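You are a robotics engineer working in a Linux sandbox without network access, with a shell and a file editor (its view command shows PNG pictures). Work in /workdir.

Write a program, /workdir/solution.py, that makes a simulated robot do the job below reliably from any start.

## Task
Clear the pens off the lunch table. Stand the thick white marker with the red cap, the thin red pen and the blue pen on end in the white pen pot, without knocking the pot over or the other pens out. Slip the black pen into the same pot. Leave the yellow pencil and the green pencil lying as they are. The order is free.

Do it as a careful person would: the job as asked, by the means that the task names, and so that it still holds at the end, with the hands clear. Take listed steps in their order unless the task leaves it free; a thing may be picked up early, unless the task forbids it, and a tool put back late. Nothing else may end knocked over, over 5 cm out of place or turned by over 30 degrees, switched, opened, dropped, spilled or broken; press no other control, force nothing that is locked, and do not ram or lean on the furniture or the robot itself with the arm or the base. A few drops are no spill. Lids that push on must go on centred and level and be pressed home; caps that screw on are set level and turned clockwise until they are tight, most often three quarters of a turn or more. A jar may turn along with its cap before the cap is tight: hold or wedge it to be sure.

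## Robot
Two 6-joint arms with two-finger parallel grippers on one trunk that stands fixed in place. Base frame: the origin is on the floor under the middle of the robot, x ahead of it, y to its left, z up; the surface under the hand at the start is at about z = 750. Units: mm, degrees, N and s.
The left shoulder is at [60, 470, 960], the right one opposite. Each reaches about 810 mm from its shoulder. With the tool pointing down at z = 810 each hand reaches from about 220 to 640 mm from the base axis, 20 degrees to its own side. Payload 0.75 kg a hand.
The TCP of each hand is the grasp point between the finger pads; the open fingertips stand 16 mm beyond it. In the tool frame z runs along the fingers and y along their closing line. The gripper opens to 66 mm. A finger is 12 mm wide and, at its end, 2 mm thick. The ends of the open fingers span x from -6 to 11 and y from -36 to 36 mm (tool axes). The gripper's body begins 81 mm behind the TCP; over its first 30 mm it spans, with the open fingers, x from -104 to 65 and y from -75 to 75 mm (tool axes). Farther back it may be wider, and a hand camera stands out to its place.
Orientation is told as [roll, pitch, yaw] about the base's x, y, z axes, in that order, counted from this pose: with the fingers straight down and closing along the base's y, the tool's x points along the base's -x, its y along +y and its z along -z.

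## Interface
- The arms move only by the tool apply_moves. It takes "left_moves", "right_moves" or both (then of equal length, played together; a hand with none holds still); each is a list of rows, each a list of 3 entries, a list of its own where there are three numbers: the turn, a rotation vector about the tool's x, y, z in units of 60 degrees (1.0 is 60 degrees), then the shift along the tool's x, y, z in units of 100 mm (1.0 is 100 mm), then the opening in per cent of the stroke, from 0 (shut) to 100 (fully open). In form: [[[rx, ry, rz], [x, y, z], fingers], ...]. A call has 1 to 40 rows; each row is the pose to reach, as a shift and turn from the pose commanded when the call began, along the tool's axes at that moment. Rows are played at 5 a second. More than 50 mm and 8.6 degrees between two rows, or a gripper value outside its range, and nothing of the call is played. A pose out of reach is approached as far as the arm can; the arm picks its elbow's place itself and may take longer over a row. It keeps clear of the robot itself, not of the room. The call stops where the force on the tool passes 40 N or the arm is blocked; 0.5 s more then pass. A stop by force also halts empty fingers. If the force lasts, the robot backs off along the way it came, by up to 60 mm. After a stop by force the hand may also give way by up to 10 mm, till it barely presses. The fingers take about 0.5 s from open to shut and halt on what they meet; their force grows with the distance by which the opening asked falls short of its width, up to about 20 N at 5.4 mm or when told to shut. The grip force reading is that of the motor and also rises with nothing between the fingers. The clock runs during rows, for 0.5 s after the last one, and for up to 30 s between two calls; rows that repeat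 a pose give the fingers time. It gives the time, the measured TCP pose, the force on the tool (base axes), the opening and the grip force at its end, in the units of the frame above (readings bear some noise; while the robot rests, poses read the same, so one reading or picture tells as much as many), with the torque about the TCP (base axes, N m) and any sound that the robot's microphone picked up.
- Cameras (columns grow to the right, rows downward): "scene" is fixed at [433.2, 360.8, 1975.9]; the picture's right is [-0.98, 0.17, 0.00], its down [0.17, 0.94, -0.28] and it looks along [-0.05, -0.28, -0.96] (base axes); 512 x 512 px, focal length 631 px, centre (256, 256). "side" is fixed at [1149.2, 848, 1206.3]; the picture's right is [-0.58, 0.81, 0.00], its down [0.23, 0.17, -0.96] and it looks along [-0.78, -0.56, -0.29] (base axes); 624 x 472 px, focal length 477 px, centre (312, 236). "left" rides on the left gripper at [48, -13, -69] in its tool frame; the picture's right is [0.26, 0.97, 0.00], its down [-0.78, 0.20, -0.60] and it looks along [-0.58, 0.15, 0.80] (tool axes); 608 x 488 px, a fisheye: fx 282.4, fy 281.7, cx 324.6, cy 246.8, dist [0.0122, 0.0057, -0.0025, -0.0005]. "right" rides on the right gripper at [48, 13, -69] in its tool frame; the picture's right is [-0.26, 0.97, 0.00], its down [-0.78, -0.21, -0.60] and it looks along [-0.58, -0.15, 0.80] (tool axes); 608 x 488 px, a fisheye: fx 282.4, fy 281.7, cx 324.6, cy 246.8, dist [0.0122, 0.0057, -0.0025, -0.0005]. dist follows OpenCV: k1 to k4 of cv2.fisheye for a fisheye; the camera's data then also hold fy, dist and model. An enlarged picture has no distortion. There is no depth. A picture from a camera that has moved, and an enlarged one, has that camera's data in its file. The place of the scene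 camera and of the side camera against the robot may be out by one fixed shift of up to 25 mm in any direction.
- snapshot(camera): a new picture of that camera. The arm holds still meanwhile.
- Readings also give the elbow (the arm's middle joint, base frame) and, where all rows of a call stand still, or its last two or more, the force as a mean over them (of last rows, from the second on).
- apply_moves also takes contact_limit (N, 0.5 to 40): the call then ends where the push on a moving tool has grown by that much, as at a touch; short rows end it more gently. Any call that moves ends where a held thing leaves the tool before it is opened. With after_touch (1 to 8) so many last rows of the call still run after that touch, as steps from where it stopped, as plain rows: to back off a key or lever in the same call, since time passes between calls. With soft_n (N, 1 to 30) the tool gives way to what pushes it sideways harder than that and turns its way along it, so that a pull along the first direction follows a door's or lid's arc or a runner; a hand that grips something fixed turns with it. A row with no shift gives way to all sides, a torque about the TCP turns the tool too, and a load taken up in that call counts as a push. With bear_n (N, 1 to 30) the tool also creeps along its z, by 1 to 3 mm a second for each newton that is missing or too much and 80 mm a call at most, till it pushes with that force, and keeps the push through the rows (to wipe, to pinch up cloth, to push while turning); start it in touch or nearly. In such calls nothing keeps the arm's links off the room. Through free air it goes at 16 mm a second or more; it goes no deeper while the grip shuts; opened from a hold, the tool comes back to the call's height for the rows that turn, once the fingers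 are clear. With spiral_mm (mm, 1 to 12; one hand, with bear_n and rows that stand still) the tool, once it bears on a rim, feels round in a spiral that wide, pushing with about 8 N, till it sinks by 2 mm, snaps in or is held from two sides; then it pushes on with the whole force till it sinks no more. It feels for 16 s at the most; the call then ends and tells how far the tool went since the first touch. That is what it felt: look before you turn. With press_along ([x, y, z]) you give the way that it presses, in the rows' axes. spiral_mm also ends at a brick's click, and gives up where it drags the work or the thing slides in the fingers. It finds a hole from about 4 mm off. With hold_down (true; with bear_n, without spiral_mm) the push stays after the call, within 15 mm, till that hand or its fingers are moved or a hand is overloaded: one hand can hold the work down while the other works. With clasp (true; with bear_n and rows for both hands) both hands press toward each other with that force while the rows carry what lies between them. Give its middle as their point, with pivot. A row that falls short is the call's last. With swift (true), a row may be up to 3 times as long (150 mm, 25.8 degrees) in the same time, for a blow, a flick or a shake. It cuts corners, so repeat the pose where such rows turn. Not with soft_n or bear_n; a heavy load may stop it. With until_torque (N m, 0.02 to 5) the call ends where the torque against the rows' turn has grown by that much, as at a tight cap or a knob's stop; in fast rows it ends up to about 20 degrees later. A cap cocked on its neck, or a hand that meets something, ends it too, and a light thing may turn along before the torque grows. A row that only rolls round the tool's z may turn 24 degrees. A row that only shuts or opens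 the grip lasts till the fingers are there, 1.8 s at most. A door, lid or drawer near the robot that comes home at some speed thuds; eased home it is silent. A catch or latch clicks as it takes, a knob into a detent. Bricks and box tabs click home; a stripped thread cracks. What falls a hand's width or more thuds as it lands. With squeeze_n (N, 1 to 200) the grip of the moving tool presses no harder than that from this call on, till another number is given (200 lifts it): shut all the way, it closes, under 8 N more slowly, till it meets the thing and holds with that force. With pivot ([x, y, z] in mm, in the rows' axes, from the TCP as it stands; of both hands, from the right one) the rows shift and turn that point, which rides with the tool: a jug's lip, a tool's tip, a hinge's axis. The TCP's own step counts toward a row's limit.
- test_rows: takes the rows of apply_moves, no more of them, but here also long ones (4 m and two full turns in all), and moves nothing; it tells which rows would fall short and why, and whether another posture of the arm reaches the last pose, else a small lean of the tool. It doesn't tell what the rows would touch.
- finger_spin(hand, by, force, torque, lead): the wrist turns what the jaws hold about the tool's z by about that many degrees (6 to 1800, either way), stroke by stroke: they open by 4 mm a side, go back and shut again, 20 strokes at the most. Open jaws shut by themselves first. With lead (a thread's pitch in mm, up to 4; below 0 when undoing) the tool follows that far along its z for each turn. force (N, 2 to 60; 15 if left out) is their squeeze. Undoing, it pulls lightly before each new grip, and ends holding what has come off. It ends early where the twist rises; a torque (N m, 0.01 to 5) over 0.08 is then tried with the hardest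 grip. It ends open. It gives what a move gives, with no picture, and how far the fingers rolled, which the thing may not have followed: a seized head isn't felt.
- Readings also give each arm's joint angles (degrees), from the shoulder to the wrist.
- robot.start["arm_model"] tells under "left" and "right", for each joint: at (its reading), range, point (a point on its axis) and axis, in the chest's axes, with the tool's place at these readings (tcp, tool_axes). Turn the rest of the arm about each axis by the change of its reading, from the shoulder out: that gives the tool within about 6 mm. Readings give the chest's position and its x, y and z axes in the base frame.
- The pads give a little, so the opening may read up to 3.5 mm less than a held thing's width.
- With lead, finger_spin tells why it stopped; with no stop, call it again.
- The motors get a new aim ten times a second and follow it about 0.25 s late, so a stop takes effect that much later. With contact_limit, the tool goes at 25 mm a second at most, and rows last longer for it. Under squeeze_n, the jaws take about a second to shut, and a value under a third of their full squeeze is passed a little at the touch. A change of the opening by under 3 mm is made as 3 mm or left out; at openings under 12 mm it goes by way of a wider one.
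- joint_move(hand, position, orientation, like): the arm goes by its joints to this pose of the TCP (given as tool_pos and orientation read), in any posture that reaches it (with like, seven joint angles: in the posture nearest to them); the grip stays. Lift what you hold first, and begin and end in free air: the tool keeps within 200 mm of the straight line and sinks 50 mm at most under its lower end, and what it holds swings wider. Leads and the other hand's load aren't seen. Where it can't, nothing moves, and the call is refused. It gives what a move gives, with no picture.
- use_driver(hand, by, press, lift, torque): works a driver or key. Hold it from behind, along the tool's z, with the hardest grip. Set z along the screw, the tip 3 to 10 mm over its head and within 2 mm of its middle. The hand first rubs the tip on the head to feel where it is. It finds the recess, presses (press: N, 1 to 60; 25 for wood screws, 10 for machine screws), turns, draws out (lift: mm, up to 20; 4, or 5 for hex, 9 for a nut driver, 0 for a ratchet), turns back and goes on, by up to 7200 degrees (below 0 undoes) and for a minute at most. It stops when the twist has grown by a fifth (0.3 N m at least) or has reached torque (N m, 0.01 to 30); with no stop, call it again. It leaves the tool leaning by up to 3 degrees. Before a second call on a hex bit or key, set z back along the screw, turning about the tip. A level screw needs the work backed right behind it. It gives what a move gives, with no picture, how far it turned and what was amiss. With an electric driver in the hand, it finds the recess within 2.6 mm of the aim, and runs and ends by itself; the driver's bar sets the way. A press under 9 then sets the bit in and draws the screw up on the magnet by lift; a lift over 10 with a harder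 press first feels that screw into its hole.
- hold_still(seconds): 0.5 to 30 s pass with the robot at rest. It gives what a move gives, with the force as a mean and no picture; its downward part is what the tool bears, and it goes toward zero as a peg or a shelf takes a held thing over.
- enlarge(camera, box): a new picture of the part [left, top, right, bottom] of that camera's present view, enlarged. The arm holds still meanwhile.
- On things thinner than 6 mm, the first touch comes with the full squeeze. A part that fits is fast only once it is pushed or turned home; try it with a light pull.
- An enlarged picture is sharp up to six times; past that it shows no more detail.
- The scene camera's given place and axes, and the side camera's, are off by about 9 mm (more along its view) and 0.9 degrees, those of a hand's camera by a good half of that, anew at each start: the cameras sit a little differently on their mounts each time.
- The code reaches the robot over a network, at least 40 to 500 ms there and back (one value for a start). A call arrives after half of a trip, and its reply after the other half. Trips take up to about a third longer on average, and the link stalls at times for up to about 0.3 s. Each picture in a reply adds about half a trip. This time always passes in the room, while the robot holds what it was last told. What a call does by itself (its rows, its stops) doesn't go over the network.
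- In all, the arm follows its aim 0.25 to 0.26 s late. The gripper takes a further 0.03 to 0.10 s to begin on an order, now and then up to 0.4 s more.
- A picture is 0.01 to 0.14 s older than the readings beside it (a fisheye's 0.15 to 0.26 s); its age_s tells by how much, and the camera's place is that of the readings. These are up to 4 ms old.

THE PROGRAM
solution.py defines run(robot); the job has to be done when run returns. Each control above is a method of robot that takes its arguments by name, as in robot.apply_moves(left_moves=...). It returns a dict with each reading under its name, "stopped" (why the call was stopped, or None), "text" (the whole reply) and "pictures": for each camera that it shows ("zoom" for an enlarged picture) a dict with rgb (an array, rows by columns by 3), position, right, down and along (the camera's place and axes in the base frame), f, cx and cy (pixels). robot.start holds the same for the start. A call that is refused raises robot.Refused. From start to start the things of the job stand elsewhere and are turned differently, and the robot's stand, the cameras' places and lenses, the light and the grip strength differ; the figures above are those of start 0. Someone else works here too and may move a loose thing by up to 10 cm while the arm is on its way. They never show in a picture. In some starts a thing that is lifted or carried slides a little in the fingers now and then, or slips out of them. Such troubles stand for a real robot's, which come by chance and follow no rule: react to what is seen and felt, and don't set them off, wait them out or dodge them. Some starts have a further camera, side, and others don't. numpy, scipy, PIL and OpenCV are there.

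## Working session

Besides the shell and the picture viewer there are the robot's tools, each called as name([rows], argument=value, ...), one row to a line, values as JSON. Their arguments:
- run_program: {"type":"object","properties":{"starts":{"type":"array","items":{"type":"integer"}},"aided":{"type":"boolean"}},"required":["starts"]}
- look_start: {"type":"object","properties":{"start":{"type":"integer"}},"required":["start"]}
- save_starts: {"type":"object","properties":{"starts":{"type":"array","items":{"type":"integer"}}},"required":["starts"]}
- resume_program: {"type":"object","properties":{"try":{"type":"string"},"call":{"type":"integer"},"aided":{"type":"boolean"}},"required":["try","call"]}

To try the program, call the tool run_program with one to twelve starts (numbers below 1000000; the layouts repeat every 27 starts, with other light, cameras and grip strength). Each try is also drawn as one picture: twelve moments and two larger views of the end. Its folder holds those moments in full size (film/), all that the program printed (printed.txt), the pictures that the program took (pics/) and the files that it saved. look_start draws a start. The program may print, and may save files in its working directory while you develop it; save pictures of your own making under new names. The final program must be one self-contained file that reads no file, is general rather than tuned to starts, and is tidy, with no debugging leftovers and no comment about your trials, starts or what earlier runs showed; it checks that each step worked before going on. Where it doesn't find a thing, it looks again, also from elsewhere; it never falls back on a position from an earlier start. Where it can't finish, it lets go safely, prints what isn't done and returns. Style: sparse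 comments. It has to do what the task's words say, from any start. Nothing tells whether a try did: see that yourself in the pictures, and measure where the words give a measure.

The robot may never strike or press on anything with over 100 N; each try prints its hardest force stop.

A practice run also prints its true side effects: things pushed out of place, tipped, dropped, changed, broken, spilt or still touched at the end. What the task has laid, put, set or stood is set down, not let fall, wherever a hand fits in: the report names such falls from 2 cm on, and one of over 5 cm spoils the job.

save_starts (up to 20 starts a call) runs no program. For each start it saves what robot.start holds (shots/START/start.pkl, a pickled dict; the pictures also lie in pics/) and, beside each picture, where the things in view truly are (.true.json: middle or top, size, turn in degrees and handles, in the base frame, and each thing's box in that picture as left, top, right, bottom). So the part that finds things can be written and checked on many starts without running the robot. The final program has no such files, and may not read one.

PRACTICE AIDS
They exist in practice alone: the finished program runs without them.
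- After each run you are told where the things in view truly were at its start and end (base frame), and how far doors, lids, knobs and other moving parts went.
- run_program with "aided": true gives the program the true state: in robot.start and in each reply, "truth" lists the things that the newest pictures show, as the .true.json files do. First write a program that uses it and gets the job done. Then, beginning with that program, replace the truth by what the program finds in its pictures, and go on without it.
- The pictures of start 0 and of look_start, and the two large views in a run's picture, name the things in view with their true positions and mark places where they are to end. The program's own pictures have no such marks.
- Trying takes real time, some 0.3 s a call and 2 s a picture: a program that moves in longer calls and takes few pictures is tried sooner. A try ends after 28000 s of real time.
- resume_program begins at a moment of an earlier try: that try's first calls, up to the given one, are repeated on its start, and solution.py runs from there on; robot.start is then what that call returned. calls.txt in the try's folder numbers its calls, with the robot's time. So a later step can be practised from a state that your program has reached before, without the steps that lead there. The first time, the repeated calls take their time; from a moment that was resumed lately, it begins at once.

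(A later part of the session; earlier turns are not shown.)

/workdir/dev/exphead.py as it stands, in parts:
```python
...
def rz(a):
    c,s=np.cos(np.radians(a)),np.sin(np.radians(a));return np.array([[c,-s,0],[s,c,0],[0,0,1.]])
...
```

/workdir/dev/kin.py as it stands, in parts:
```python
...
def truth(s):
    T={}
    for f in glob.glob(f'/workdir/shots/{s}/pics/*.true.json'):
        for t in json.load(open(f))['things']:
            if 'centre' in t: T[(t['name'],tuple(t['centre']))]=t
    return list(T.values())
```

View /workdir/dev/m0.png

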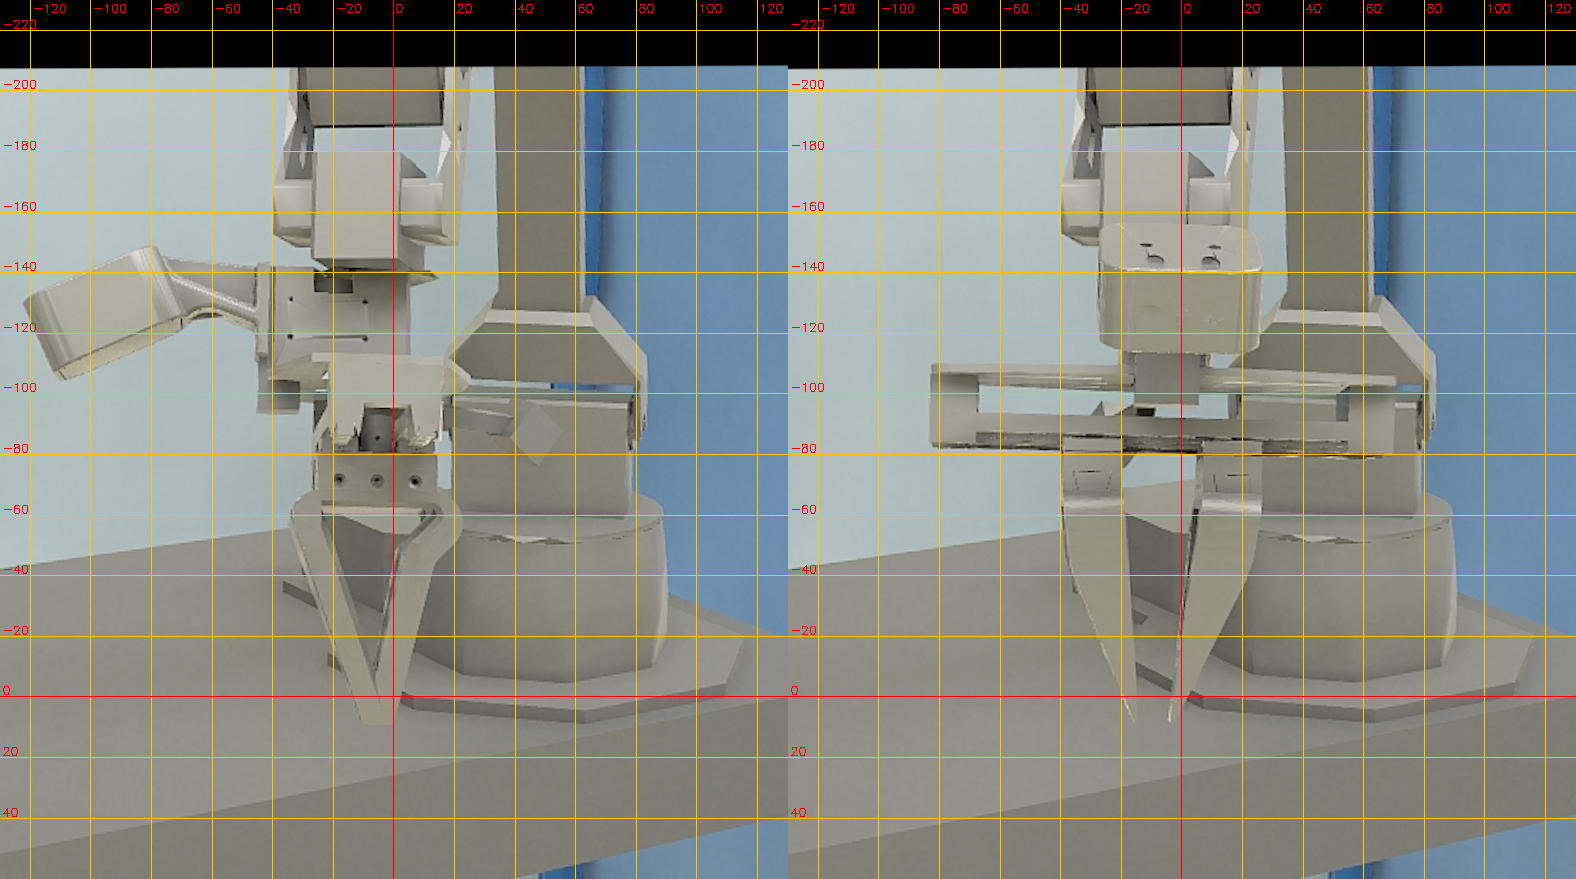

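```bash
cd /workdir; cat > dev/camerr.py <<'E'
import pickle,sys,json,numpy as np
sys.path.insert(0,'dev');from kin import *
from scipy.optimize import least_squares
np.set_printoptions(precision=1,suppress=True,linewidth=200)
def proj(p,P,dx):
    M=Ro.from_rotvec(dx[:3],degrees=True).as_matrix()@np.c_[p['right'],p['down'],p['along']]
    c=(P-p['position']-dx[3:])@M
    if 'dist' in p:
        r=np.hypot(c[:,0],c[:,1]);t=np.arctan2(r,c[:,2]);k=p['dist'];td=t*(1+k[0]*t**2+k[1]*t**4+k[2]*t**6+k[3]*t**8)
        return np.c_[p['cx']+p['f']*td*c[:,0]/r,p['cy']+p['fy']*td*c[:,1]/r]
    return np.c_[p['cx']+p['f']*c[:,0]/c[:,2],p['cy']+p['f']*c[:,1]/c[:,2]]
for cam in('right','left','scene'):
  out=[]
  for s in range(40):
    p=pickle.load(open(f'shots/{s}/start.pkl','rb'))['pictures'][cam];H,W=p['rgb'].shape[:2]
    T=[t for t in json.load(open(f'shots/{s}/pics/000_{cam}.true.json'))['things'] if 'box' in t and t['name']!='pen pot' and min(t['box'])>2 and t['box'][2]<W-3 and t['box'][3]<H-3]
    if len(T)<3: continue
    def res(dx):
        r=[]
        for t in T:
            C=np.array([[i,j,k] for i in(-.5,.5) for j in(-.5,.5) for k in(-.5,.5)])*t['size']@rz(t['yaw']).T+t['centre']
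            u=proj(p,C,dx);b=np.array(t['box'],float);r+=list((u.min(0)+u.max(0))/2-(b[:2]+b[2:])/2)+list(.5*((u.max(0)-u.min(0))-(b[2:]-b[:2])))
        return np.r_[r,dx[3:]/(10 if cam!='scene' else 30)]
    f=least_squares(res,np.zeros(6),loss='soft_l1');out.append(f.x)
    if s<14 and cam!='left':print(cam,s,len(T),f.x,'rms',np.sqrt(np.mean(f.fun**2)).round(1))
  print(cam,len(out),'mean',np.mean(out,0),'std',np.std(out,0),'max',np.abs(out).max(0))
E
python3 dev/camerr.py
```

```text
right 1 4 [ -0.8   1.9  -1.3  12.7 -12.8  -5.5] rms 1.0
right 2 3 [  2.1  -1.3  -9.2  11.    9.  -28.5] rms 9.7
right 3 3 [ -0.   -1.1   0.6 -12.  -11.1  -9.4] rms 7.2
right 4 3 [ -9.1 -15.7  -1.8 -83.3  33.5 -23.8] rms 5.4
right 5 4 [-0.5 -3.1 -3.7 -7.2 19.3 -4.3] rms 9.6
right 6 3 [  2.7   1.8   5.1  -2.5 -25.4  12.4] rms 2.8
right 7 3 [  1.4  -2.7  -4.2 -11.    8.7 -18.3] rms 5.1
right 9 3 [-1.4  2.5  0.6 -0.6 14.3 13.6] rms 4.9
right 10 4 [  4.4  -3.5   6.9   7.2 -81.7 -35.3] rms 5.8
right 11 4 [  0.5  -6.9  -1.5 -49.    1.9 -39.6] rms 2.3
right 12 3 [ -3.5  -0.9   6.1   5.3 -10.6  -5.5] rms 1.8
right 13 4 [  1.2  -0.7   0.  -16.8   3.7  -9. ] rms 7.8
right 34 mean [ -0.6  -2.6  -0.4 -10.8   4.3  -9.4] std [ 3.3  4.5  3.8 23.8 24.2 17.2] max [  9.1  20.1   9.2 105.2  81.7  39.6]
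left 29 mean [ -0.1  -2.6   2.  -14.9  -3.8  -6.7] std [ 2.1  2.7  3.  14.9  8.8  8.4] max [ 4.5  8.8  8.7 53.4 24.2 29.8]
scene 0 4 [  1.2  -0.1   0.7  10.8 -27.7   5.7] rms 1.3
scene 1 6 [ -3.9   2.   -3.3  46.7 115.2  11.5] rms 4.6
scene 2 4 [  0.5  -2.7  -0.1 -33.  -10.3  -1.6] rms 0.9
scene 3 4 [ 0.  -0.3 -0.1 18.8  3.3 -5.5] rms 1.4
scene 4 4 [  0.    0.2  -0.1 -14.5  17.4   2.8] rms 1.0
scene 5 4 [-1.1  0.4  0.5 14.   6.7  4.2] rms 1.2
scene 6 4 [-0.3 -0.6  0.3  0.6 14.6 14. ] rms 0.9
scene 7 4 [ 0.2  0.3  0.7  2.3 -6.8  7.8] rms 0.9
scene 8 4 [  0.2  -1.2   0.3 -13.5 -12.4  -4. ] rms 1.3
scene 9 4 [  0.4  -1.5   0.3  -7.5 -10.4  -6.8] rms 1.1
scene 10 4 [-1.3  0.2 -0.3 10.   8.5 -8.5] rms 1.0
scene 11 4 [ 0.4  0.1 -0.3  8.   9.9 -1.1] rms 1.0
scene 12 4 [ -1.   -1.5   0.8 -13.5  21.6 -11.9] rms 1.4
scene 13 4 [-0.6 -0.   1.  -2.3  8.9 12.3] rms 1.2
scene 40 mean [-0.2 -0.  -0.1  2.5  5.7 -1. ] std [ 1.3  0.9  0.7 12.7 24.2 10.2] max [  3.9   2.7   3.3  46.7 115.2  26.9]
```

```bash
cd /workdir; python3 - <<'E'
import pickle
L=pickle.load(open('runs/007_start22/log.pkl','rb'))
last=None
for e in L[:40]:
    T=e['r'].get('truth')
    print(e['tag'],e['r'].get('t'),e['r'].get('right_tool_pos'),[ [int(x) for x in t['centre']] for t in T if t['name']=='pen'] if T else None)
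E
```

```text
jm 1.8 [271.6, -102.2, 1096.7] [[606, 143, 755], [598, -136, 755], [473, -111, 755]]
jm 3.9 [543.4, -133.1, 828.5] [[606, 143, 755], [598, -136, 755], [473, -111, 755]]
mv 5.5 [547.3, -130.9, 777.9] [[606, 143, 755], [598, -136, 755], [473, -111, 755]]
touch 7.1 [546.8, -131.7, 772.8] [[606, 143, 755], [598, -136, 755], [473, -111, 755]]
shut 8.6 [545.6, -133.8, 772.6] [[606, 143, 755], [598, -136, 755], [473, -111, 755]]
lift 10.6 [542.7, -136.7, 804.5] [[606, 143, 755], [594, -139, 787], [473, -111, 755]]
snap None None [[606, 143, 755], [595, -139, 788], [473, -111, 755]]
mv 13.1 [547.3, -132.2, 803.1] [[606, 143, 755], [600, -134, 787], [473, -111, 755]]
mv 15.0 [547.1, -132.5, 802.8] [[606, 143, 755], [599, -135, 755], [473, -111, 755]]
mv 16.6 [541.9, -135.3, 836.0] [[606, 143, 755], [599, -135, 755], [473, -111, 755]]
snap None None [[606, 143, 755], [599, -135, 755], [473, -111, 755]]
jm 19.3 [553.7, -132.6, 833.6] [[606, 143, 755], [599, -135, 755], [473, -111, 755]]
mv 21.0 [551.5, -133.9, 776.9] [[606, 143, 755], [599, -135, 755], [384, -61, 755]]
touch 22.5 [551.4, -134.7, 773.8] [[606, 143, 755], [599, -135, 755], [384, -61, 755]]
shut 23.9 [551.3, -133.7, 775.5] [[606, 143, 755], [599, -133, 755], [384, -61, 755]]
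lift 26.0 [547.4, -137.1, 805.6] [[606, 143, 755], [599, -133, 755], [384, -61, 755]]
snap None None [[606, 143, 755], [599, -133, 755], [384, -61, 755]]
mv 28.5 [552.7, -133.3, 802.1] [[606, 143, 755], [599, -133, 755], [384, -61, 755]]
mv 30.4 [553.0, -133.5, 803.2] [[606, 143, 755], [599, -133, 755], [384, -61, 755]]
mv 32.2 [550.1, -135.3, 844.8] [[606, 143, 755], [599, -133, 755], [384, -61, 755]]
snap None None [[606, 143, 755], [599, -133, 755], [384, -61, 755]]
jm 35.3 [542.5, -138.7, 804.7] [[606, 143, 755], [599, -133, 755], [384, -61, 755]]
mv 36.9 [548.3, -133.5, 777.8] [[606, 143, 755], [599, -133, 755], [384, -61, 755]]
touch 39.4 [548.4, -133.8, 767.8] [[606, 143, 755], [599, -133, 755], [384, -61, 755]]
shut 42.4 [548.7, -134.5, 768.0] [[606, 143, 755], [600, -132, 755], [384, -61, 755]]
lift 44.5 [543.5, -137.8, 797.8] [[606, 143, 755], [594, -136, 784], [384, -61, 755]]
snap None None [[606, 143, 755], [595, -136, 785], [384, -61, 755]]
mv 47.1 [551.0, -131.5, 796.0] [[606, 143, 755], [603, -129, 784], [384, -61, 755]]
mv 48.9 [549.6, -132.6, 793.0] [[606, 143, 755], [602, -130, 755], [384, -61, 755]]
mv 50.6 [544.4, -137.2, 825.5] [[606, 143, 755], [602, -130, 755], [384, -61, 755]]
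snap None None [[606, 143, 755], [602, -130, 755], [384, -61, 755]]
jm 53.0 [545.5, -136.0, 807.4] [[606, 143, 755], [602, -130, 755], [384, -61, 755]]
mv 54.6 [548.7, -131.6, 777.8] [[606, 143, 755], [602, -130, 755], [384, -61, 755]]
touch 56.4 [546.9, -133.0, 769.6] [[606, 143, 755], [602, -130, 755], [384, -61, 755]]
shut 58.0 [547.3, -133.1, 770.0] [[606, 143, 755], [603, -130, 755], [384, -61, 755]]
lift 60.2 [543.8, -135.6, 803.8] [[606, 143, 755], [599, -132, 789], [384, -61, 755]]
snap None None [[606, 143, 755], [599, -132, 789], [384, -61, 755]]
mv 62.8 [549.9, -130.1, 801.7] [[606, 143, 755], [606, -126, 788], [384, -61, 755]]
mv 64.7 [549.4, -131.2, 801.0] [[606, 143, 755], [605, -127, 755], [384, -61, 755]]
mv 66.5 [543.2, -135.0, 832.8] [[606, 143, 755], [605, -127, 755], [384, -61, 755]]
```

```bash
mkdir -p /workdir/src; cd /workdir/src; cat > a_geom.py <<'E'
"""Stands the marker and the three pens in the pen pot and leaves the pencils alone."""
from collections import namedtuple
from itertools import product

import cv2
import numpy as np
from scipy.optimize import least_squares, minimize
from scipy.spatial.transform import Rotation

TABLE = 750.0
POT_R, POT_INNER, POT_FLOOR, POT_RIM = 40.0, 36.5, TABLE + 4, TABLE + 98
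SHELF = np.array([175.0, 615.0, 835.0])
UP = np.array([0.0, 0.0, 1.0])
DOWN = np.diag([-1.0, 1.0, -1.0])

UPPER_ARM, FOREARM, HAND = np.array([59.55, 0.0, 300.0]), 300.0, 199.7
Q_MIN = np.array([-175, -104, 2, -175, -105, -175])
Q_MAX = np.array([175, 70, 178, 175, 126, 175])
STROKE, FINGER_END, FINGER_HALF = 66.0, 16.0, 6.0


def rot(axis, degrees):
    c, s = np.cos(np.radians(degrees)), np.sin(np.radians(degrees))
    i, j = {"x": (1, 2), "y": (2, 0), "z": (0, 1)}[axis]
    m = np.eye(3)
    m[i, i], m[j, j], m[j, i], m[i, j] = c, c, s, -s
    return m


def norm(v):
    return np.linalg.norm(v, axis=-1)


def unit(v):
    return v / norm(v)[..., None]


def bearing(v):
    return np.degrees(np.arctan2(v[1], v[0]))


def heading(degrees):
    a = np.radians(degrees)
    return np.stack([np.cos(a), np.sin(a), 0 * a], axis=-1)


def wrap(degrees):
    return (degrees + 180) % 360 - 180


def along(rod, count):
    """Evenly spaced points of a rod, which is an array of its two ends."""
    t = np.linspace(0, 1, count)[:, None]
    return rod[..., :1, :] * (1 - t) + rod[..., 1:, :] * t


def rod_distance(points, rod):
    d = rod[1] - rod[0]
    t = np.clip((points - rod[0]) @ d / (d @ d), 0, 1)
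    return norm(points - rod[0] - t[..., None] * d)


def box_distance(*beyond):
    beyond = np.stack(beyond, axis=-1)
    return norm(np.maximum(beyond, 0)) + np.minimum(beyond.max(axis=-1), 0)


E
cat > c_arm.py <<'E'
class Trouble(Exception):
    """A step did not work out; the job looks again and plans anew."""


Grip = namedtuple("Grip", "name point down length")


def hand_spheres(opening):
    """The gripper as rows of x, y, z and radius in tool axes; the fingertips come first."""
    h = opening / 2
    fingers = [(0, h + 1, 10, 6), (0, h + 4, -5, 11), (-10, h + 11, -30, 12), (10, h + 11, -30, 12),
               (-16, h + 16, -54, 13), (16, h + 16, -54, 13)]
    rows = [(x, side * y, z, r) for x, y, z, r in fingers for side in (1, -1)]
    rows += [(x, y, -89, 17) for x in (-10, 10) for y in (-62, -32, 0, 32, 62)]
    rows += [(50, 0, -74, 20), (-88, 0, -120, 32), (-50, 0, -122, 22)]
    rows += [(0, 0, z, 36) for z in (-130, -165, -200)]
    return np.array(rows, float)


class Arm:
    def __init__(self, robot, name):
        self.robot, self.name = robot, name
        self.sign = 1 if name == "right" else -1
        self.shoulder = np.array(robot.start["chest position"]) + robot.start["arm_model"][name]["point"][1]
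        self.read(robot.start)
        self.aim_p, self.aim_r, self.opening = self.p, self.r, STROKE
        self.grip = None
        self.camera_shift = np.zeros(3)
        self.rest = self.solve(self.shoulder + [180, -40 * self.sign, 100], DOWN)

    def read(self, reply):
        self.p = np.array(reply[self.name + "_tool_pos"], float)
        self.r = Rotation.from_euler("xyz", reply[self.name + "_orientation"], degrees=True).as_matrix() @ DOWN
        self.q = np.delete(reply[self.name + "_joint angles"], 2)
        self.width = reply[self.name + "_gripper_width"]
        self.push = reply[self.name + "_force"][2]

    def forward(self, q):
        r = rot("z", self.sign * q[0]) @ rot("y", q[1])
        elbow = self.shoulder + r @ UPPER_ARM
        r = r @ rot("y", q[2])
        wrist = elbow + FOREARM * r[:, 2]
        r = r @ rot("z", self.sign * q[3]) @ rot("y", q[4]) @ rot("z", self.sign * q[5])
        return wrist + HAND * r[:, 2], r, elbow

    def solve(self, p, r):
        """Joint angles for a pose, well off the limits and the singular postures, or None."""
        w = p - HAND * r[:, 2] - self.shoulder
        d, upper = norm(w), norm(UPPER_ARM)
        if not 150 < d < upper + FOREARM - 12:
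            return None
        crook = np.degrees(np.arctan2(UPPER_ARM[0], UPPER_ARM[2]))
        bend = np.degrees(np.arccos((d * d - upper ** 2 - FOREARM ** 2) / (2 * upper * FOREARM)))
        rise = np.degrees(np.arccos((d * d + upper ** 2 - FOREARM ** 2) / (2 * upper * d)))
        waist, lift = bearing(w), np.degrees(np.arccos(w[2] / d)) - rise - crook
        m = (rot("z", waist) @ rot("y", lift + bend + crook)).T @ r
        q = np.array([self.sign * waist, lift, bend + crook, self.sign * bearing(m[:, 2]),
                      np.degrees(np.arccos(np.clip(m[2, 2], -1, 1))), self.sign * bearing([-m[2, 0], m[2, 1]])])
        return q if q[4] > 18 and np.all(q > Q_MIN + 4) and np.all(q < Q_MAX - 4) else None

    def body(self, q, opening=None):
        """Spheres that cover the hand and the forearm."""
        p, r, elbow = self.forward(q)
        hand = hand_spheres(self.opening if opening is None else opening)
        forearm = along(np.array([p - HAND * r[:, 2], elbow]), 6)[1:]
        return np.vstack([np.c_[p + hand[:, :3] @ r.T, hand[:, 3]], np.c_[forearm, np.full(5, 35)]])

    def held_rod(self, p, r):
        g = self.grip
        return p + (g.point + np.outer([g.length - PENS[g.name].length, g.length], g.down)) @ r.T

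    def finish(self, reply):
        self.read(reply)
        if reply["stopped"]:
            self.aim_p, self.aim_r = self.p, self.r
            raise Trouble(reply["stopped"])
        if "out of reach" in reply["text"]:
            self.aim_p, self.aim_r = self.p, self.r
            raise Trouble(f"the {self.name} arm fell short")

    def swing(self, q):
        p, r, _ = self.forward(q)
        try:
            reply = self.robot.joint_move(
                hand=self.name, position=p.tolist(), like=np.insert(q, 2, 0).tolist(),
                orientation=Rotation.from_matrix(r @ DOWN).as_euler("xyz", degrees=True).tolist())
        except self.robot.Refused as refusal:
            raise Trouble(str(refusal))
        self.aim_p, self.aim_r = p, r
        self.finish(reply)

    def move(self, p, r=None, opening=None, step=25.0, **options):
        """A straight move of the commanded pose."""
        r = self.aim_r if r is None else r
        self.opening = self.opening if opening is None else opening
        turn = Rotation.from_matrix(self.aim_r.T @ r).as_rotvec(degrees=True)
        shift = self.aim_r.T @ (p - self.aim_p)
        count = int(np.clip(np.ceil(max(norm(shift) / step, norm(turn) / 6)), 1, 40))
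        rows = [[(turn * k / 60).tolist(), (shift * k / 100).tolist(), 100 * self.opening / STROKE]
                for k in np.arange(1, count + 1) / count]
        try:
            reply = self.robot.apply_moves(**{self.name + "_moves": rows}, **options)
        except self.robot.Refused as refusal:
            raise Trouble(str(refusal))
        self.aim_p, self.aim_r = p, r
        self.finish(reply)

    def set_fingers(self, opening, **options):
        self.move(self.aim_p, opening=opening, **options)

    def touch_down(self, most):
        """Sinks in short steps until the tool stays behind its command, then eases off to a light push."""
        for _ in range(int(most / 4)):
            before = self.p[2]
            self.move(self.aim_p - 4 * UP)
            lag = self.p[2] - self.aim_p[2]
            if before - self.p[2] < 1.5 and lag > 1.5:
                self.move(self.aim_p + (lag - 1.5) * UP)
                return
        raise Trouble("the table was not felt where it was expected")


E
cat > d_plan.py <<'E'
Grasp = namedtuple("Grasp", "cost arm p r grip style")
Insertion = namedtuple("Insertion", "cost r entry foot")
HOVER, ENTRY_HEIGHT, LEAN = 120.0, 45.0, 10.0


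def grasp_pose(name, rod, style):
    """Pose and grip that take a lying pen at a distance from rod[0], with the fingertips on the table."""
    distance, tilt, roll, flip = style
    pen, way = PENS[name], unit(rod[1] - rod[0])
    r = rot("z", bearing(way)) @ rot("x", roll) @ rot("y", -tilt) @ DOWN @ rot("z", 180 * flip)
    depth = pen.radius * (1 - abs(np.sin(np.radians(roll)))) / np.cos(np.radians(roll))
    depth = (depth - FINGER_HALF * abs(np.sin(np.radians(tilt)))) / np.cos(np.radians(tilt))
    point = np.array([0, 0, FINGER_END - depth])
    return rod[0] + distance * way - r @ point, r, Grip(name, point, r.T @ way, pen.length - distance)


def upright(down, azimuth, lean):
    """Tool axes that point a held pen down, its top leaning away from the hand."""
    tilt = np.degrees(np.arctan2(down[2], -down[0]))
    return rot("z", azimuth) @ rot("y", tilt + lean - 90) @ rot("z", 180) @ DOWN


class World:
    """What is known about the table, in the base frame, and the plans that follow from it."""

    def __init__(self):
        self.pot = None
        self.lying = {}
        self.potted = {}
        self.room = None

    def clearance(self, spheres, skip=None, on_table=False):
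        p, radius = spheres[:, :3], spheres[:, 3]
        gaps = [box_distance(norm(p[:, :2] - self.pot[:2]) - POT_R, p[:, 2] - POT_RIM),
                box_distance(p[:, 0] - SHELF[0], np.abs(p[:, 1]) - SHELF[1], p[:, 2] - SHELF[2]) - 10]
        gaps += [rod_distance(p, rod) - PENS[name].radius
                 for name, rod in {**self.lying, **self.potted}.items() if name != skip]
        floor = p[:, 2] - TABLE
        if on_table:
            floor[:8] = np.inf
        return (np.min(gaps + [floor], axis=0) - radius).min()

    def grasps(self, arm, name, rod, styles):
        """Feasible grasps of a lying pen, best first."""
        found = []
        for style in styles:
            p, r, grip = grasp_pose(name, rod, style)
            postures = [arm.solve(p + h * UP, r) for h in (-6, 50, HOVER)]
            if any(q is None for q in postures):
                continue
            gap = min(self.clearance(arm.body(q, PENS[name].opening), name, True) for q in postures[:2])
            if gap > 10:
                _, tilt, roll, flip = style
                cost = abs(tilt - 20) / 10 + (roll / 8) ** 2 + flip + max(0, 30 - gap) / 4
                found.append(Grasp(cost + max(0, 45 - postures[0][2]) / 10, arm, p, r, grip, style))
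        return sorted(found, key=lambda g: g.cost)

    def end_grasps(self, arm, name, rod):
        """Grasps near an end, from which the pen can go straight into the pot."""
        styles = list(product([PENS[name].hold], (20, 10, 27, 0), (0, -8, 8, -15, 15, -22, 22), [0]))
        ends = [rod, rod[::-1]] if name == "marker" else [rod]
        found = sorted((g for end in ends for g in self.grasps(arm, name, end, styles)), key=lambda g: g.cost)
        fits = {}
        for g in found:
            if g.style[1] not in fits:
                fits[g.style[1]] = bool(self.approaches(arm, g.grip))
        return [g for g in found if fits[g.style[1]]]

    def middle_grasps(self, arm, name, rod):
        """Grasps for shifting a pen; they keep off its clip."""
        styles = product((55, 35), (10, 20, 0, -10, -20, 30, -30), (0, -8, 8, -15, 15, -22, 22, -28, 28), (0, 1))
        return self.grasps(arm, name, rod, [s for s in styles if s[1] * (1 - 2 * s[3]) >= -20])

    def approaches(self, arm, grip):
        """Tool axes, with a cost, in which the arm can lower a held pen anywhere into the pot."""
        found = []
        outward = bearing(self.pot - arm.shoulder)
        for swing, lean in product((-95, -80, -65, -50, -35, -22, 22, 35, 50, 65, 80, 95), (LEAN, 4)):
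            r = upright(grip.down, outward + swing, lean)
            offset = r @ (grip.point + grip.length * grip.down) - 20 * heading(outward)
            postures = [arm.solve(self.pot + (z - TABLE) * UP - offset, r)
                        for z in (POT_FLOOR - 5, POT_RIM, POT_RIM + ENTRY_HEIGHT + 25)]
            if any(q is None for q in postures):
                continue
            spheres = arm.body(postures[0], 20)
            shelf = box_distance(spheres[:, 0] - SHELF[0] - 40, spheres[:, 2] - SHELF[2]) - spheres[:, 3]
            if shelf.min() > 15:
                found.append((max(0, 40 - min(q[4] for q in postures)) / 8 + abs(swing) / 40 + (LEAN - lean) / 3, r))
        return found

    def insertion(self, arm, grip, axes=None):
        """The line into the pot that keeps farthest from its wall and from the pens already in it."""
        radius, best = PENS[grip.name].radius, None
        grid = np.array(list(product(np.arange(-24, 25, 3.0), repeat=2)))
        hand = hand_spheres(2 * radius + 12)[:12]
        for cost, r in [(0, axes)] if axes is not None else self.approaches(arm, grip):
            down = r @ grip.down
            entry = self.pot + np.c_[grid, np.full(len(grid), POT_RIM - TABLE)]
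            foot = entry + down * (POT_RIM - POT_FLOOR) / -down[2]
            line = along(np.stack([entry - down * 45, foot], axis=1), 15)
            entry_gap = POT_INNER - radius - norm(grid)
            foot_gap = POT_INNER - radius - norm(foot[:, :2] - self.pot[:2])
            costs = cost + (np.maximum(0, 30 - entry_gap) / 8) ** 2 + (np.maximum(0, 15 - foot_gap) / 5) ** 2
            fingers = (foot - down * grip.length)[:, None] + (hand[:, :3] - grip.point) @ r.T
            weight = np.interp(line[..., 2], [POT_FLOOR, POT_RIM], [0.4, 1])
            for name, rod in self.potted.items():
                gap = rod_distance(line, rod) - radius - PENS[name].radius
                costs += (weight * (np.maximum(0, 12 - gap) / 4) ** 2).max(axis=1)
                gap = rod_distance(fingers, rod) - hand[:, 3] - PENS[name].radius
                costs += (np.maximum(0, 15 - gap.min(axis=1)) / 4) ** 2
            k = costs.argmin()
            if best is None or costs[k] < best.cost:
                best = Insertion(costs[k], r, entry[k] - self.pot, foot[k] - self.pot)
        return best

    def relay(self, grasp, arms):
        """A free place and the pose to lay a pen down there, so that an arm can take it by its end."""
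        name, carrier = grasp.grip.name, grasp.arm
        pen = PENS[name]
        style = (grasp.style[0], grasp.style[1], 0, grasp.style[3])
        options = []
        for x, y, taker, swing in product(range(300, 621, 25), range(-250, 251, 25), arms, (0, -35, 35, -70, 70)):
            middle = np.array([x, y, TABLE + pen.radius])
            way = heading(bearing(middle - taker.shoulder) + swing)
            rod = middle + np.outer([-0.5, 0.5], way) * pen.length
            points = along(rod, 5)
            room = self.room(points).min()
            pot = norm(points[:, :2] - self.pot[:2]).min()
            if room > 35 and pot > 110:
                reach = max(norm(middle - taker.shoulder) - 580, norm(middle - carrier.shoulder) - 540, 0)
                cost = max(0, 70 - room) / 10 + max(0, 170 - pot) / 20 + abs(swing) / 50 + reach / 30
                options.append((cost + norm(middle - grasp.p) / 300, len(options), taker, rod))
        able = {arm: bool(self.approaches(arm, grasp_pose(name, self.lying[name], (pen.hold, 20, 0, 0))[2]))
                for arm in arms}
        for _, _, taker, rod in [o for o in sorted(options) if able[o[2]]][:400]:
            laid = self.grasps(carrier, name, rod, [style])
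            if laid and self.grasps(taker, name, rod, [(pen.hold, 20, 0, 0)]):
                return laid[0]
        return None


E
cat > b_pens.py <<'E'
Pen = namedtuple("Pen", "length radius hold opening")
PENS = {
    "marker": Pen(135.0, 9.0, 20.0, 44.0),
    "red": Pen(142.0, 5.0, 27.0, 34.0),
    "blue": Pen(142.0, 5.0, 27.0, 34.0),
    "black": Pen(142.0, 5.0, 27.0, 34.0),
}


E
cd /workdir; cat > dev/plantest.py <<'E'
import sys,pickle,time,types,numpy as np
sys.path.insert(0,'dev');import kin
src=''.join(open(f'src/{f}.py').read() for f in('a_geom','b_pens','c_arm','d_plan'));exec(src)
for s in range(27):
    st=pickle.load(open(f'shots/{s}/start.pkl','rb'));rb=types.SimpleNamespace(start=st)
    arms=[Arm(rb,'left'),Arm(rb,'right')];w=World();T=kin.truth(s)
    w.pot=np.array([t for t in T if t['name']=='pen pot'][0]['centre']);w.pot[2]=750
    P=[t for t in T if t['name']=='marker pen']+sorted([t for t in T if t['name']=='pen'],key=lambda t:-t['centre'][1])
    for n,t in zip(('marker','red','black','blue'),P):
        w.lying[n]=np.array(t['centre'])+np.outer([.5,-.5],heading(t['yaw']))*PENS[n].length
    o=f'{s:2d} ap {[len(w.approaches(a,grasp_pose("red",w.lying["red"],(27,20,0,0))[2])) for a in arms]}';t0=time.time()
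    for n,rod in w.lying.items():
        w.room=lambda p:np.min([rod_distance(p,r) for m,r in w.lying.items() if m!=n],0)
        g=sorted([g for a in arms for g in w.end_grasps(a,n,rod)],key=lambda g:g.cost)
        if g: o+=f' | {g[0].arm.name[0]} {g[0].style[1:3]} {g[0].cost:.1f}'
        else:
            g=sorted([g for a in arms for g in w.middle_grasps(a,n,rod)],key=lambda g:g.cost)
            o+=f' | RELAY {g[0].arm.name[0]} {g[0].style} {g[0].cost:.1f} {"ok" if w.relay(g[0],arms) else "NOSPOT"}' if g else ' | NONE'
    print(o,round(time.time()-t0,1))
E
python3 dev/plantest.py
```

```text
 0 ap [11, 7] | l (20, 0) 0.0 | RELAY l (55, 0, 0, 1) 3.0 ok | RELAY r (55, -30, 8, 1) 7.0 ok | r (20, 0) 0.0 0.5
 1 ap [20, 12] | l (20, 0) 0.0 | l (20, 0) 0.0 | r (20, 0) 0.0 | r (0, -15) 9.3 0.1
 2 ap [8, 0] | l (20, 0) 0.0 | l (0, 0) 2.0 | NONE | RELAY r (55, 20, 0, 0) 0.0 ok 0.3
 3 ap [6, 2] | l (10, 0) 1.0 | l (20, 0) 0.0 | r (20, 0) 0.0 | r (20, 0) 0.0 0.1
 4 ap [20, 0] | l (20, 0) 0.0 | l (10, -22) 10.9 | RELAY r (55, -30, -8, 1) 7.5 ok | l (10, 0) 1.0 0.3
 5 ap [6, 0] | l (20, 0) 0.0 | l (20, 0) 0.0 | r (10, 0) 1.0 | r (10, 0) 1.0 0.1
 6 ap [12, 6] | l (20, 0) 0.0 | NONE | r (20, 0) 0.0 | r (27, 0) 0.7 0.1
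 7 ap [12, 10] | l (27, 0) 0.7 | l (0, 15) 5.5 | r (20, 0) 0.0 | r (10, 0) 1.0 0.1
 8 ap [8, 8] | l (20, 0) 0.0 | RELAY l (55, -30, 0, 1) 6.5 ok | r (20, 0) 0.0 | r (10, 0) 1.6 0.3
 9 ap [23, 6] | l (20, 0) 0.0 | l (10, -8) 2.0 | RELAY r (55, -20, 8, 0) 5.0 ok | r (20, 0) 0.0 0.3
10 ap [8, 0] | l (20, 0) 0.0 | l (0, 0) 2.0 | NONE | RELAY r (55, 10, 0, 0) 1.0 ok 0.3
11 ap [12, 0] | l (20, 0) 0.0 | l (10, 8) 6.9 | l (20, 0) 0.0 | RELAY r (55, 20, 0, 0) 0.0 ok 0.3
12 ap [2, 6] | l (10, 0) 1.0 | r (20, 0) 0.0 | RELAY r (55, -10, 22, 0) 10.7 ok | r (20, 0) 0.0 0.3
13 ap [20, 12] | l (20, 0) 0.0 | l (0, 0) 2.1 | r (20, -22) 8.0 | r (20, 0) 0.0 0.1
14 ap [12, 8] | l (10, 0) 1.0 | l (20, 0) 1.7 | r (20, 0) 0.0 | r (20, 0) 0.0 0.1
15 ap [12, 0] | l (20, 0) 0.0 | l (20, 0) 0.0 | r (10, -8) 2.0 | r (10, 0) 1.0 0.1
16 ap [24, 0] | l (20, 0) 0.0 | l (10, -8) 3.0 | l (20, 0) 0.0 | RELAY r (55, 20, 0, 0) 0.0 ok 0.4
17 ap [6, 2] | l (20, 0) 0.0 | NONE | r (20, -8) 1.6 | r (20, 0) 0.0 0.1
18 ap [11, 9] | l (20, 0) 0.0 | RELAY l (55, 0, 8, 0) 3.0 ok | r (0, 0) 5.6 | r (0, 0) 2.0 0.3
19 ap [20, 2] | l (20, 0) 0.0 | l (27, -8) 1.7 | r (20, -15) 3.8 | r (10, -8) 2.0 0.1
20 ap [20, 0] | l (20, 8) 1.0 | RELAY l (55, -20, 0, 1) 5.0 ok | l (10, 22) 12.9 | RELAY r (55, 10, 0, 1) 2.0 ok 0.5
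21 ap [10, 16] | l (20, 0) 0.0 | NONE | r (20, 0) 0.0 | r (20, 0) 0.0 0.1
22 ap [14, 6] | l (20, 0) 0.0 | l (0, -15) 7.1 | r (0, 8) 7.1 | RELAY r (55, -20, -8, 0) 5.0 ok 0.2
23 ap [8, 8] | l (20, 8) 1.0 | l (20, 15) 6.2 | RELAY r (55, -10, -8, 0) 4.0 ok | r (20, 0) 0.0 0.3
24 ap [14, 0] | l (10, -8) 2.0 | l (20, 0) 0.7 | l (20, 0) 0.0 | RELAY r (55, 0, -8, 0) 3.0 ok 0.3
25 ap [16, 10] | l (10, 0) 1.0 | l (0, 15) 5.5 | r (0, -15) 5.5 | r (20, 0) 3.3 0.1
26 ap [12, 6] | l (20, -22) 8.1 | l (20, -8) 1.0 | RELAY r (55, -20, -22, 0) 12.0 ok | r (20, 0) 0.0 0.3
```

```bash
cd /workdir; ls; ls src dev runs; cat src/a_geom.py src/b_pens.py src/c_arm.py
```

```text
dev
pics
runs
shots
solution.py
src
start0
dev:
camerr.py
exphead.py
kin.py
kin0.py
m0.png
m1.png
m2.png
mont.py
mp.py
plantest.py
reach.py
shape.py
tab.py

runs:
003_start0
004_start0
005_start6
006_start0
006_start25
007_start0
007_start22
007_start7

src:
a_geom.py
b_pens.py
c_arm.py
d_plan.py
"""Stands the marker and the three pens in the pen pot and leaves the pencils alone."""
from collections import namedtuple
from itertools import product

import cv2
import numpy as np
from scipy.optimize import least_squares, minimize
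from scipy.spatial.transform import Rotation

TABLE = 750.0
POT_R, POT_INNER, POT_FLOOR, POT_RIM = 40.0, 36.5, TABLE + 4, TABLE + 98
SHELF = np.array([175.0, 615.0, 835.0])
UP = np.array([0.0, 0.0, 1.0])
DOWN = np.diag([-1.0, 1.0, -1.0])

UPPER_ARM, FOREARM, HAND = np.array([59.55, 0.0, 300.0]), 300.0, 199.7
Q_MIN = np.array([-175, -104, 2, -175, -105, -175])
Q_MAX = np.array([175, 70, 178, 175, 126, 175])
STROKE, FINGER_END, FINGER_HALF = 66.0, 16.0, 6.0


def rot(axis, degrees):
    c, s = np.cos(np.radians(degrees)), np.sin(np.radians(degrees))
    i, j = {"x": (1, 2), "y": (2, 0), "z": (0, 1)}[axis]
    m = np.eye(3)
    m[i, i], m[j, j], m[j, i], m[i, j] = c, c, s, -s
    return m


def norm(v):
    return np.linalg.norm(v, axis=-1)


def unit(v):
    return v / norm(v)[..., None]


def bearing(v):
    return np.degrees(np.arctan2(v[1], v[0]))


def heading(degrees):
    a = np.radians(degrees)
    return np.stack([np.cos(a), np.sin(a), 0 * a], axis=-1)


def wrap(degrees):
    return (degrees + 180) % 360 - 180


def along(rod, count):
    """Evenly spaced points of a rod, which is an array of its two ends."""
    t = np.linspace(0, 1, count)[:, None]
    return rod[..., :1, :] * (1 - t) + rod[..., 1:, :] * t


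def rod_distance(points, rod):
    d = rod[1] - rod[0]
    t = np.clip((points - rod[0]) @ d / (d @ d), 0, 1)
    return norm(points - rod[0] - t[..., None] * d)


def box_distance(*beyond):
    beyond = np.stack(beyond, axis=-1)
    return norm(np.maximum(beyond, 0)) + np.minimum(beyond.max(axis=-1), 0)


Pen = namedtuple("Pen", "length radius hold opening")
PENS = {
    "marker": Pen(135.0, 9.0, 20.0, 44.0),
    "red": Pen(142.0, 5.0, 27.0, 34.0),
    "blue": Pen(142.0, 5.0, 27.0, 34.0),
    "black": Pen(142.0, 5.0, 27.0, 34.0),
}


class Trouble(Exception):
    """A step did not work out; the job looks again and plans anew."""


Grip = namedtuple("Grip", "name point down length")


def hand_spheres(opening):
    """The gripper as rows of x, y, z and radius in tool axes; the fingertips come first."""
    h = opening / 2
    fingers = [(0, h + 1, 10, 6), (0, h + 4, -5, 11), (-10, h + 11, -30, 12), (10, h + 11, -30, 12),
               (-16, h + 16, -54, 13), (16, h + 16, -54, 13)]
    rows = [(x, side * y, z, r) for x, y, z, r in fingers for side in (1, -1)]
    rows += [(x, y, -89, 17) for x in (-10, 10) for y in (-62, -32, 0, 32, 62)]
    rows += [(50, 0, -74, 20), (-88, 0, -120, 32), (-50, 0, -122, 22)]
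    rows += [(0, 0, z, 36) for z in (-130, -165, -200)]
    return np.array(rows, float)


class Arm:
    def __init__(self, robot, name):
        self.robot, self.name = robot, name
        self.sign = 1 if name == "right" else -1
        self.shoulder = np.array(robot.start["chest position"]) + robot.start["arm_model"][name]["point"][1]
        self.read(robot.start)
        self.aim_p, self.aim_r, self.opening = self.p, self.r, STROKE
        self.grip = None
        self.camera_shift = np.zeros(3)
        self.rest = self.solve(self.shoulder + [180, -40 * self.sign, 100], DOWN)

    def read(self, reply):
        self.p = np.array(reply[self.name + "_tool_pos"], float)
        self.r = Rotation.from_euler("xyz", reply[self.name + "_orientation"], degrees=True).as_matrix() @ DOWN
        self.q = np.delete(reply[self.name + "_joint angles"], 2)
        self.width = reply[self.name + "_gripper_width"]
        self.push = reply[self.name + "_force"][2]

    def forward(self, q):
        r = rot("z", self.sign * q[0]) @ rot("y", q[1])
        elbow = self.shoulder + r @ UPPER_ARM
        r = r @ rot("y", q[2])
        wrist = elbow + FOREARM * r[:, 2]
        r = r @ rot("z", self.sign * q[3]) @ rot("y", q[4]) @ rot("z", self.sign * q[5])
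        return wrist + HAND * r[:, 2], r, elbow

    def solve(self, p, r):
        """Joint angles for a pose, well off the limits and the singular postures, or None."""
        w = p - HAND * r[:, 2] - self.shoulder
        d, upper = norm(w), norm(UPPER_ARM)
        if not 150 < d < upper + FOREARM - 12:
            return None
        crook = np.degrees(np.arctan2(UPPER_ARM[0], UPPER_ARM[2]))
        bend = np.degrees(np.arccos((d * d - upper ** 2 - FOREARM ** 2) / (2 * upper * FOREARM)))
        rise = np.degrees(np.arccos((d * d + upper ** 2 - FOREARM ** 2) / (2 * upper * d)))
        waist, lift = bearing(w), np.degrees(np.arccos(w[2] / d)) - rise - crook
        m = (rot("z", waist) @ rot("y", lift + bend + crook)).T @ r
        q = np.array([self.sign * waist, lift, bend + crook, self.sign * bearing(m[:, 2]),
                      np.degrees(np.arccos(np.clip(m[2, 2], -1, 1))), self.sign * bearing([-m[2, 0], m[2, 1]])])
        return q if q[4] > 18 and np.all(q > Q_MIN + 4) and np.all(q < Q_MAX - 4) else None

    def body(self, q, opening=None):
        """Spheres that cover the hand and the forearm."""
        p, r, elbow = self.forward(q)
        hand = hand_spheres(self.opening if opening is None else opening)
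        forearm = along(np.array([p - HAND * r[:, 2], elbow]), 6)[1:]
        return np.vstack([np.c_[p + hand[:, :3] @ r.T, hand[:, 3]], np.c_[forearm, np.full(5, 35)]])

    def held_rod(self, p, r):
        g = self.grip
        return p + (g.point + np.outer([g.length - PENS[g.name].length, g.length], g.down)) @ r.T

    def finish(self, reply):
        self.read(reply)
        if reply["stopped"]:
            self.aim_p, self.aim_r = self.p, self.r
            raise Trouble(reply["stopped"])
        if "out of reach" in reply["text"]:
            self.aim_p, self.aim_r = self.p, self.r
            raise Trouble(f"the {self.name} arm fell short")

    def swing(self, q):
        p, r, _ = self.forward(q)
        try:
            reply = self.robot.joint_move(
                hand=self.name, position=p.tolist(), like=np.insert(q, 2, 0).tolist(),
                orientation=Rotation.from_matrix(r @ DOWN).as_euler("xyz", degrees=True).tolist())
        except self.robot.Refused as refusal:
            raise Trouble(str(refusal))
        self.aim_p, self.aim_r = p, r
        self.finish(reply)

    def move(self, p, r=None, opening=None, step=25.0, **options):
        """A straight move of the commanded pose."""
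        r = self.aim_r if r is None else r
        self.opening = self.opening if opening is None else opening
        turn = Rotation.from_matrix(self.aim_r.T @ r).as_rotvec(degrees=True)
        shift = self.aim_r.T @ (p - self.aim_p)
        count = int(np.clip(np.ceil(max(norm(shift) / step, norm(turn) / 6)), 1, 40))
        rows = [[(turn * k / 60).tolist(), (shift * k / 100).tolist(), 100 * self.opening / STROKE]
                for k in np.arange(1, count + 1) / count]
        try:
            reply = self.robot.apply_moves(**{self.name + "_moves": rows}, **options)
        except self.robot.Refused as refusal:
            raise Trouble(str(refusal))
        self.aim_p, self.aim_r = p, r
        self.finish(reply)

    def set_fingers(self, opening, **options):
        self.move(self.aim_p, opening=opening, **options)

    def touch_down(self, most):
        """Sinks in short steps until the tool stays behind its command, then eases off to a light push."""
        for _ in range(int(most / 4)):
            before = self.p[2]
            self.move(self.aim_p - 4 * UP)
            lag = self.p[2] - self.aim_p[2]
            if before - self.p[2] < 1.5 and lag > 1.5:
                self.move(self.aim_p + (lag - 1.5) * UP)
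                return
        raise Trouble("the table was not felt where it was expected")
```

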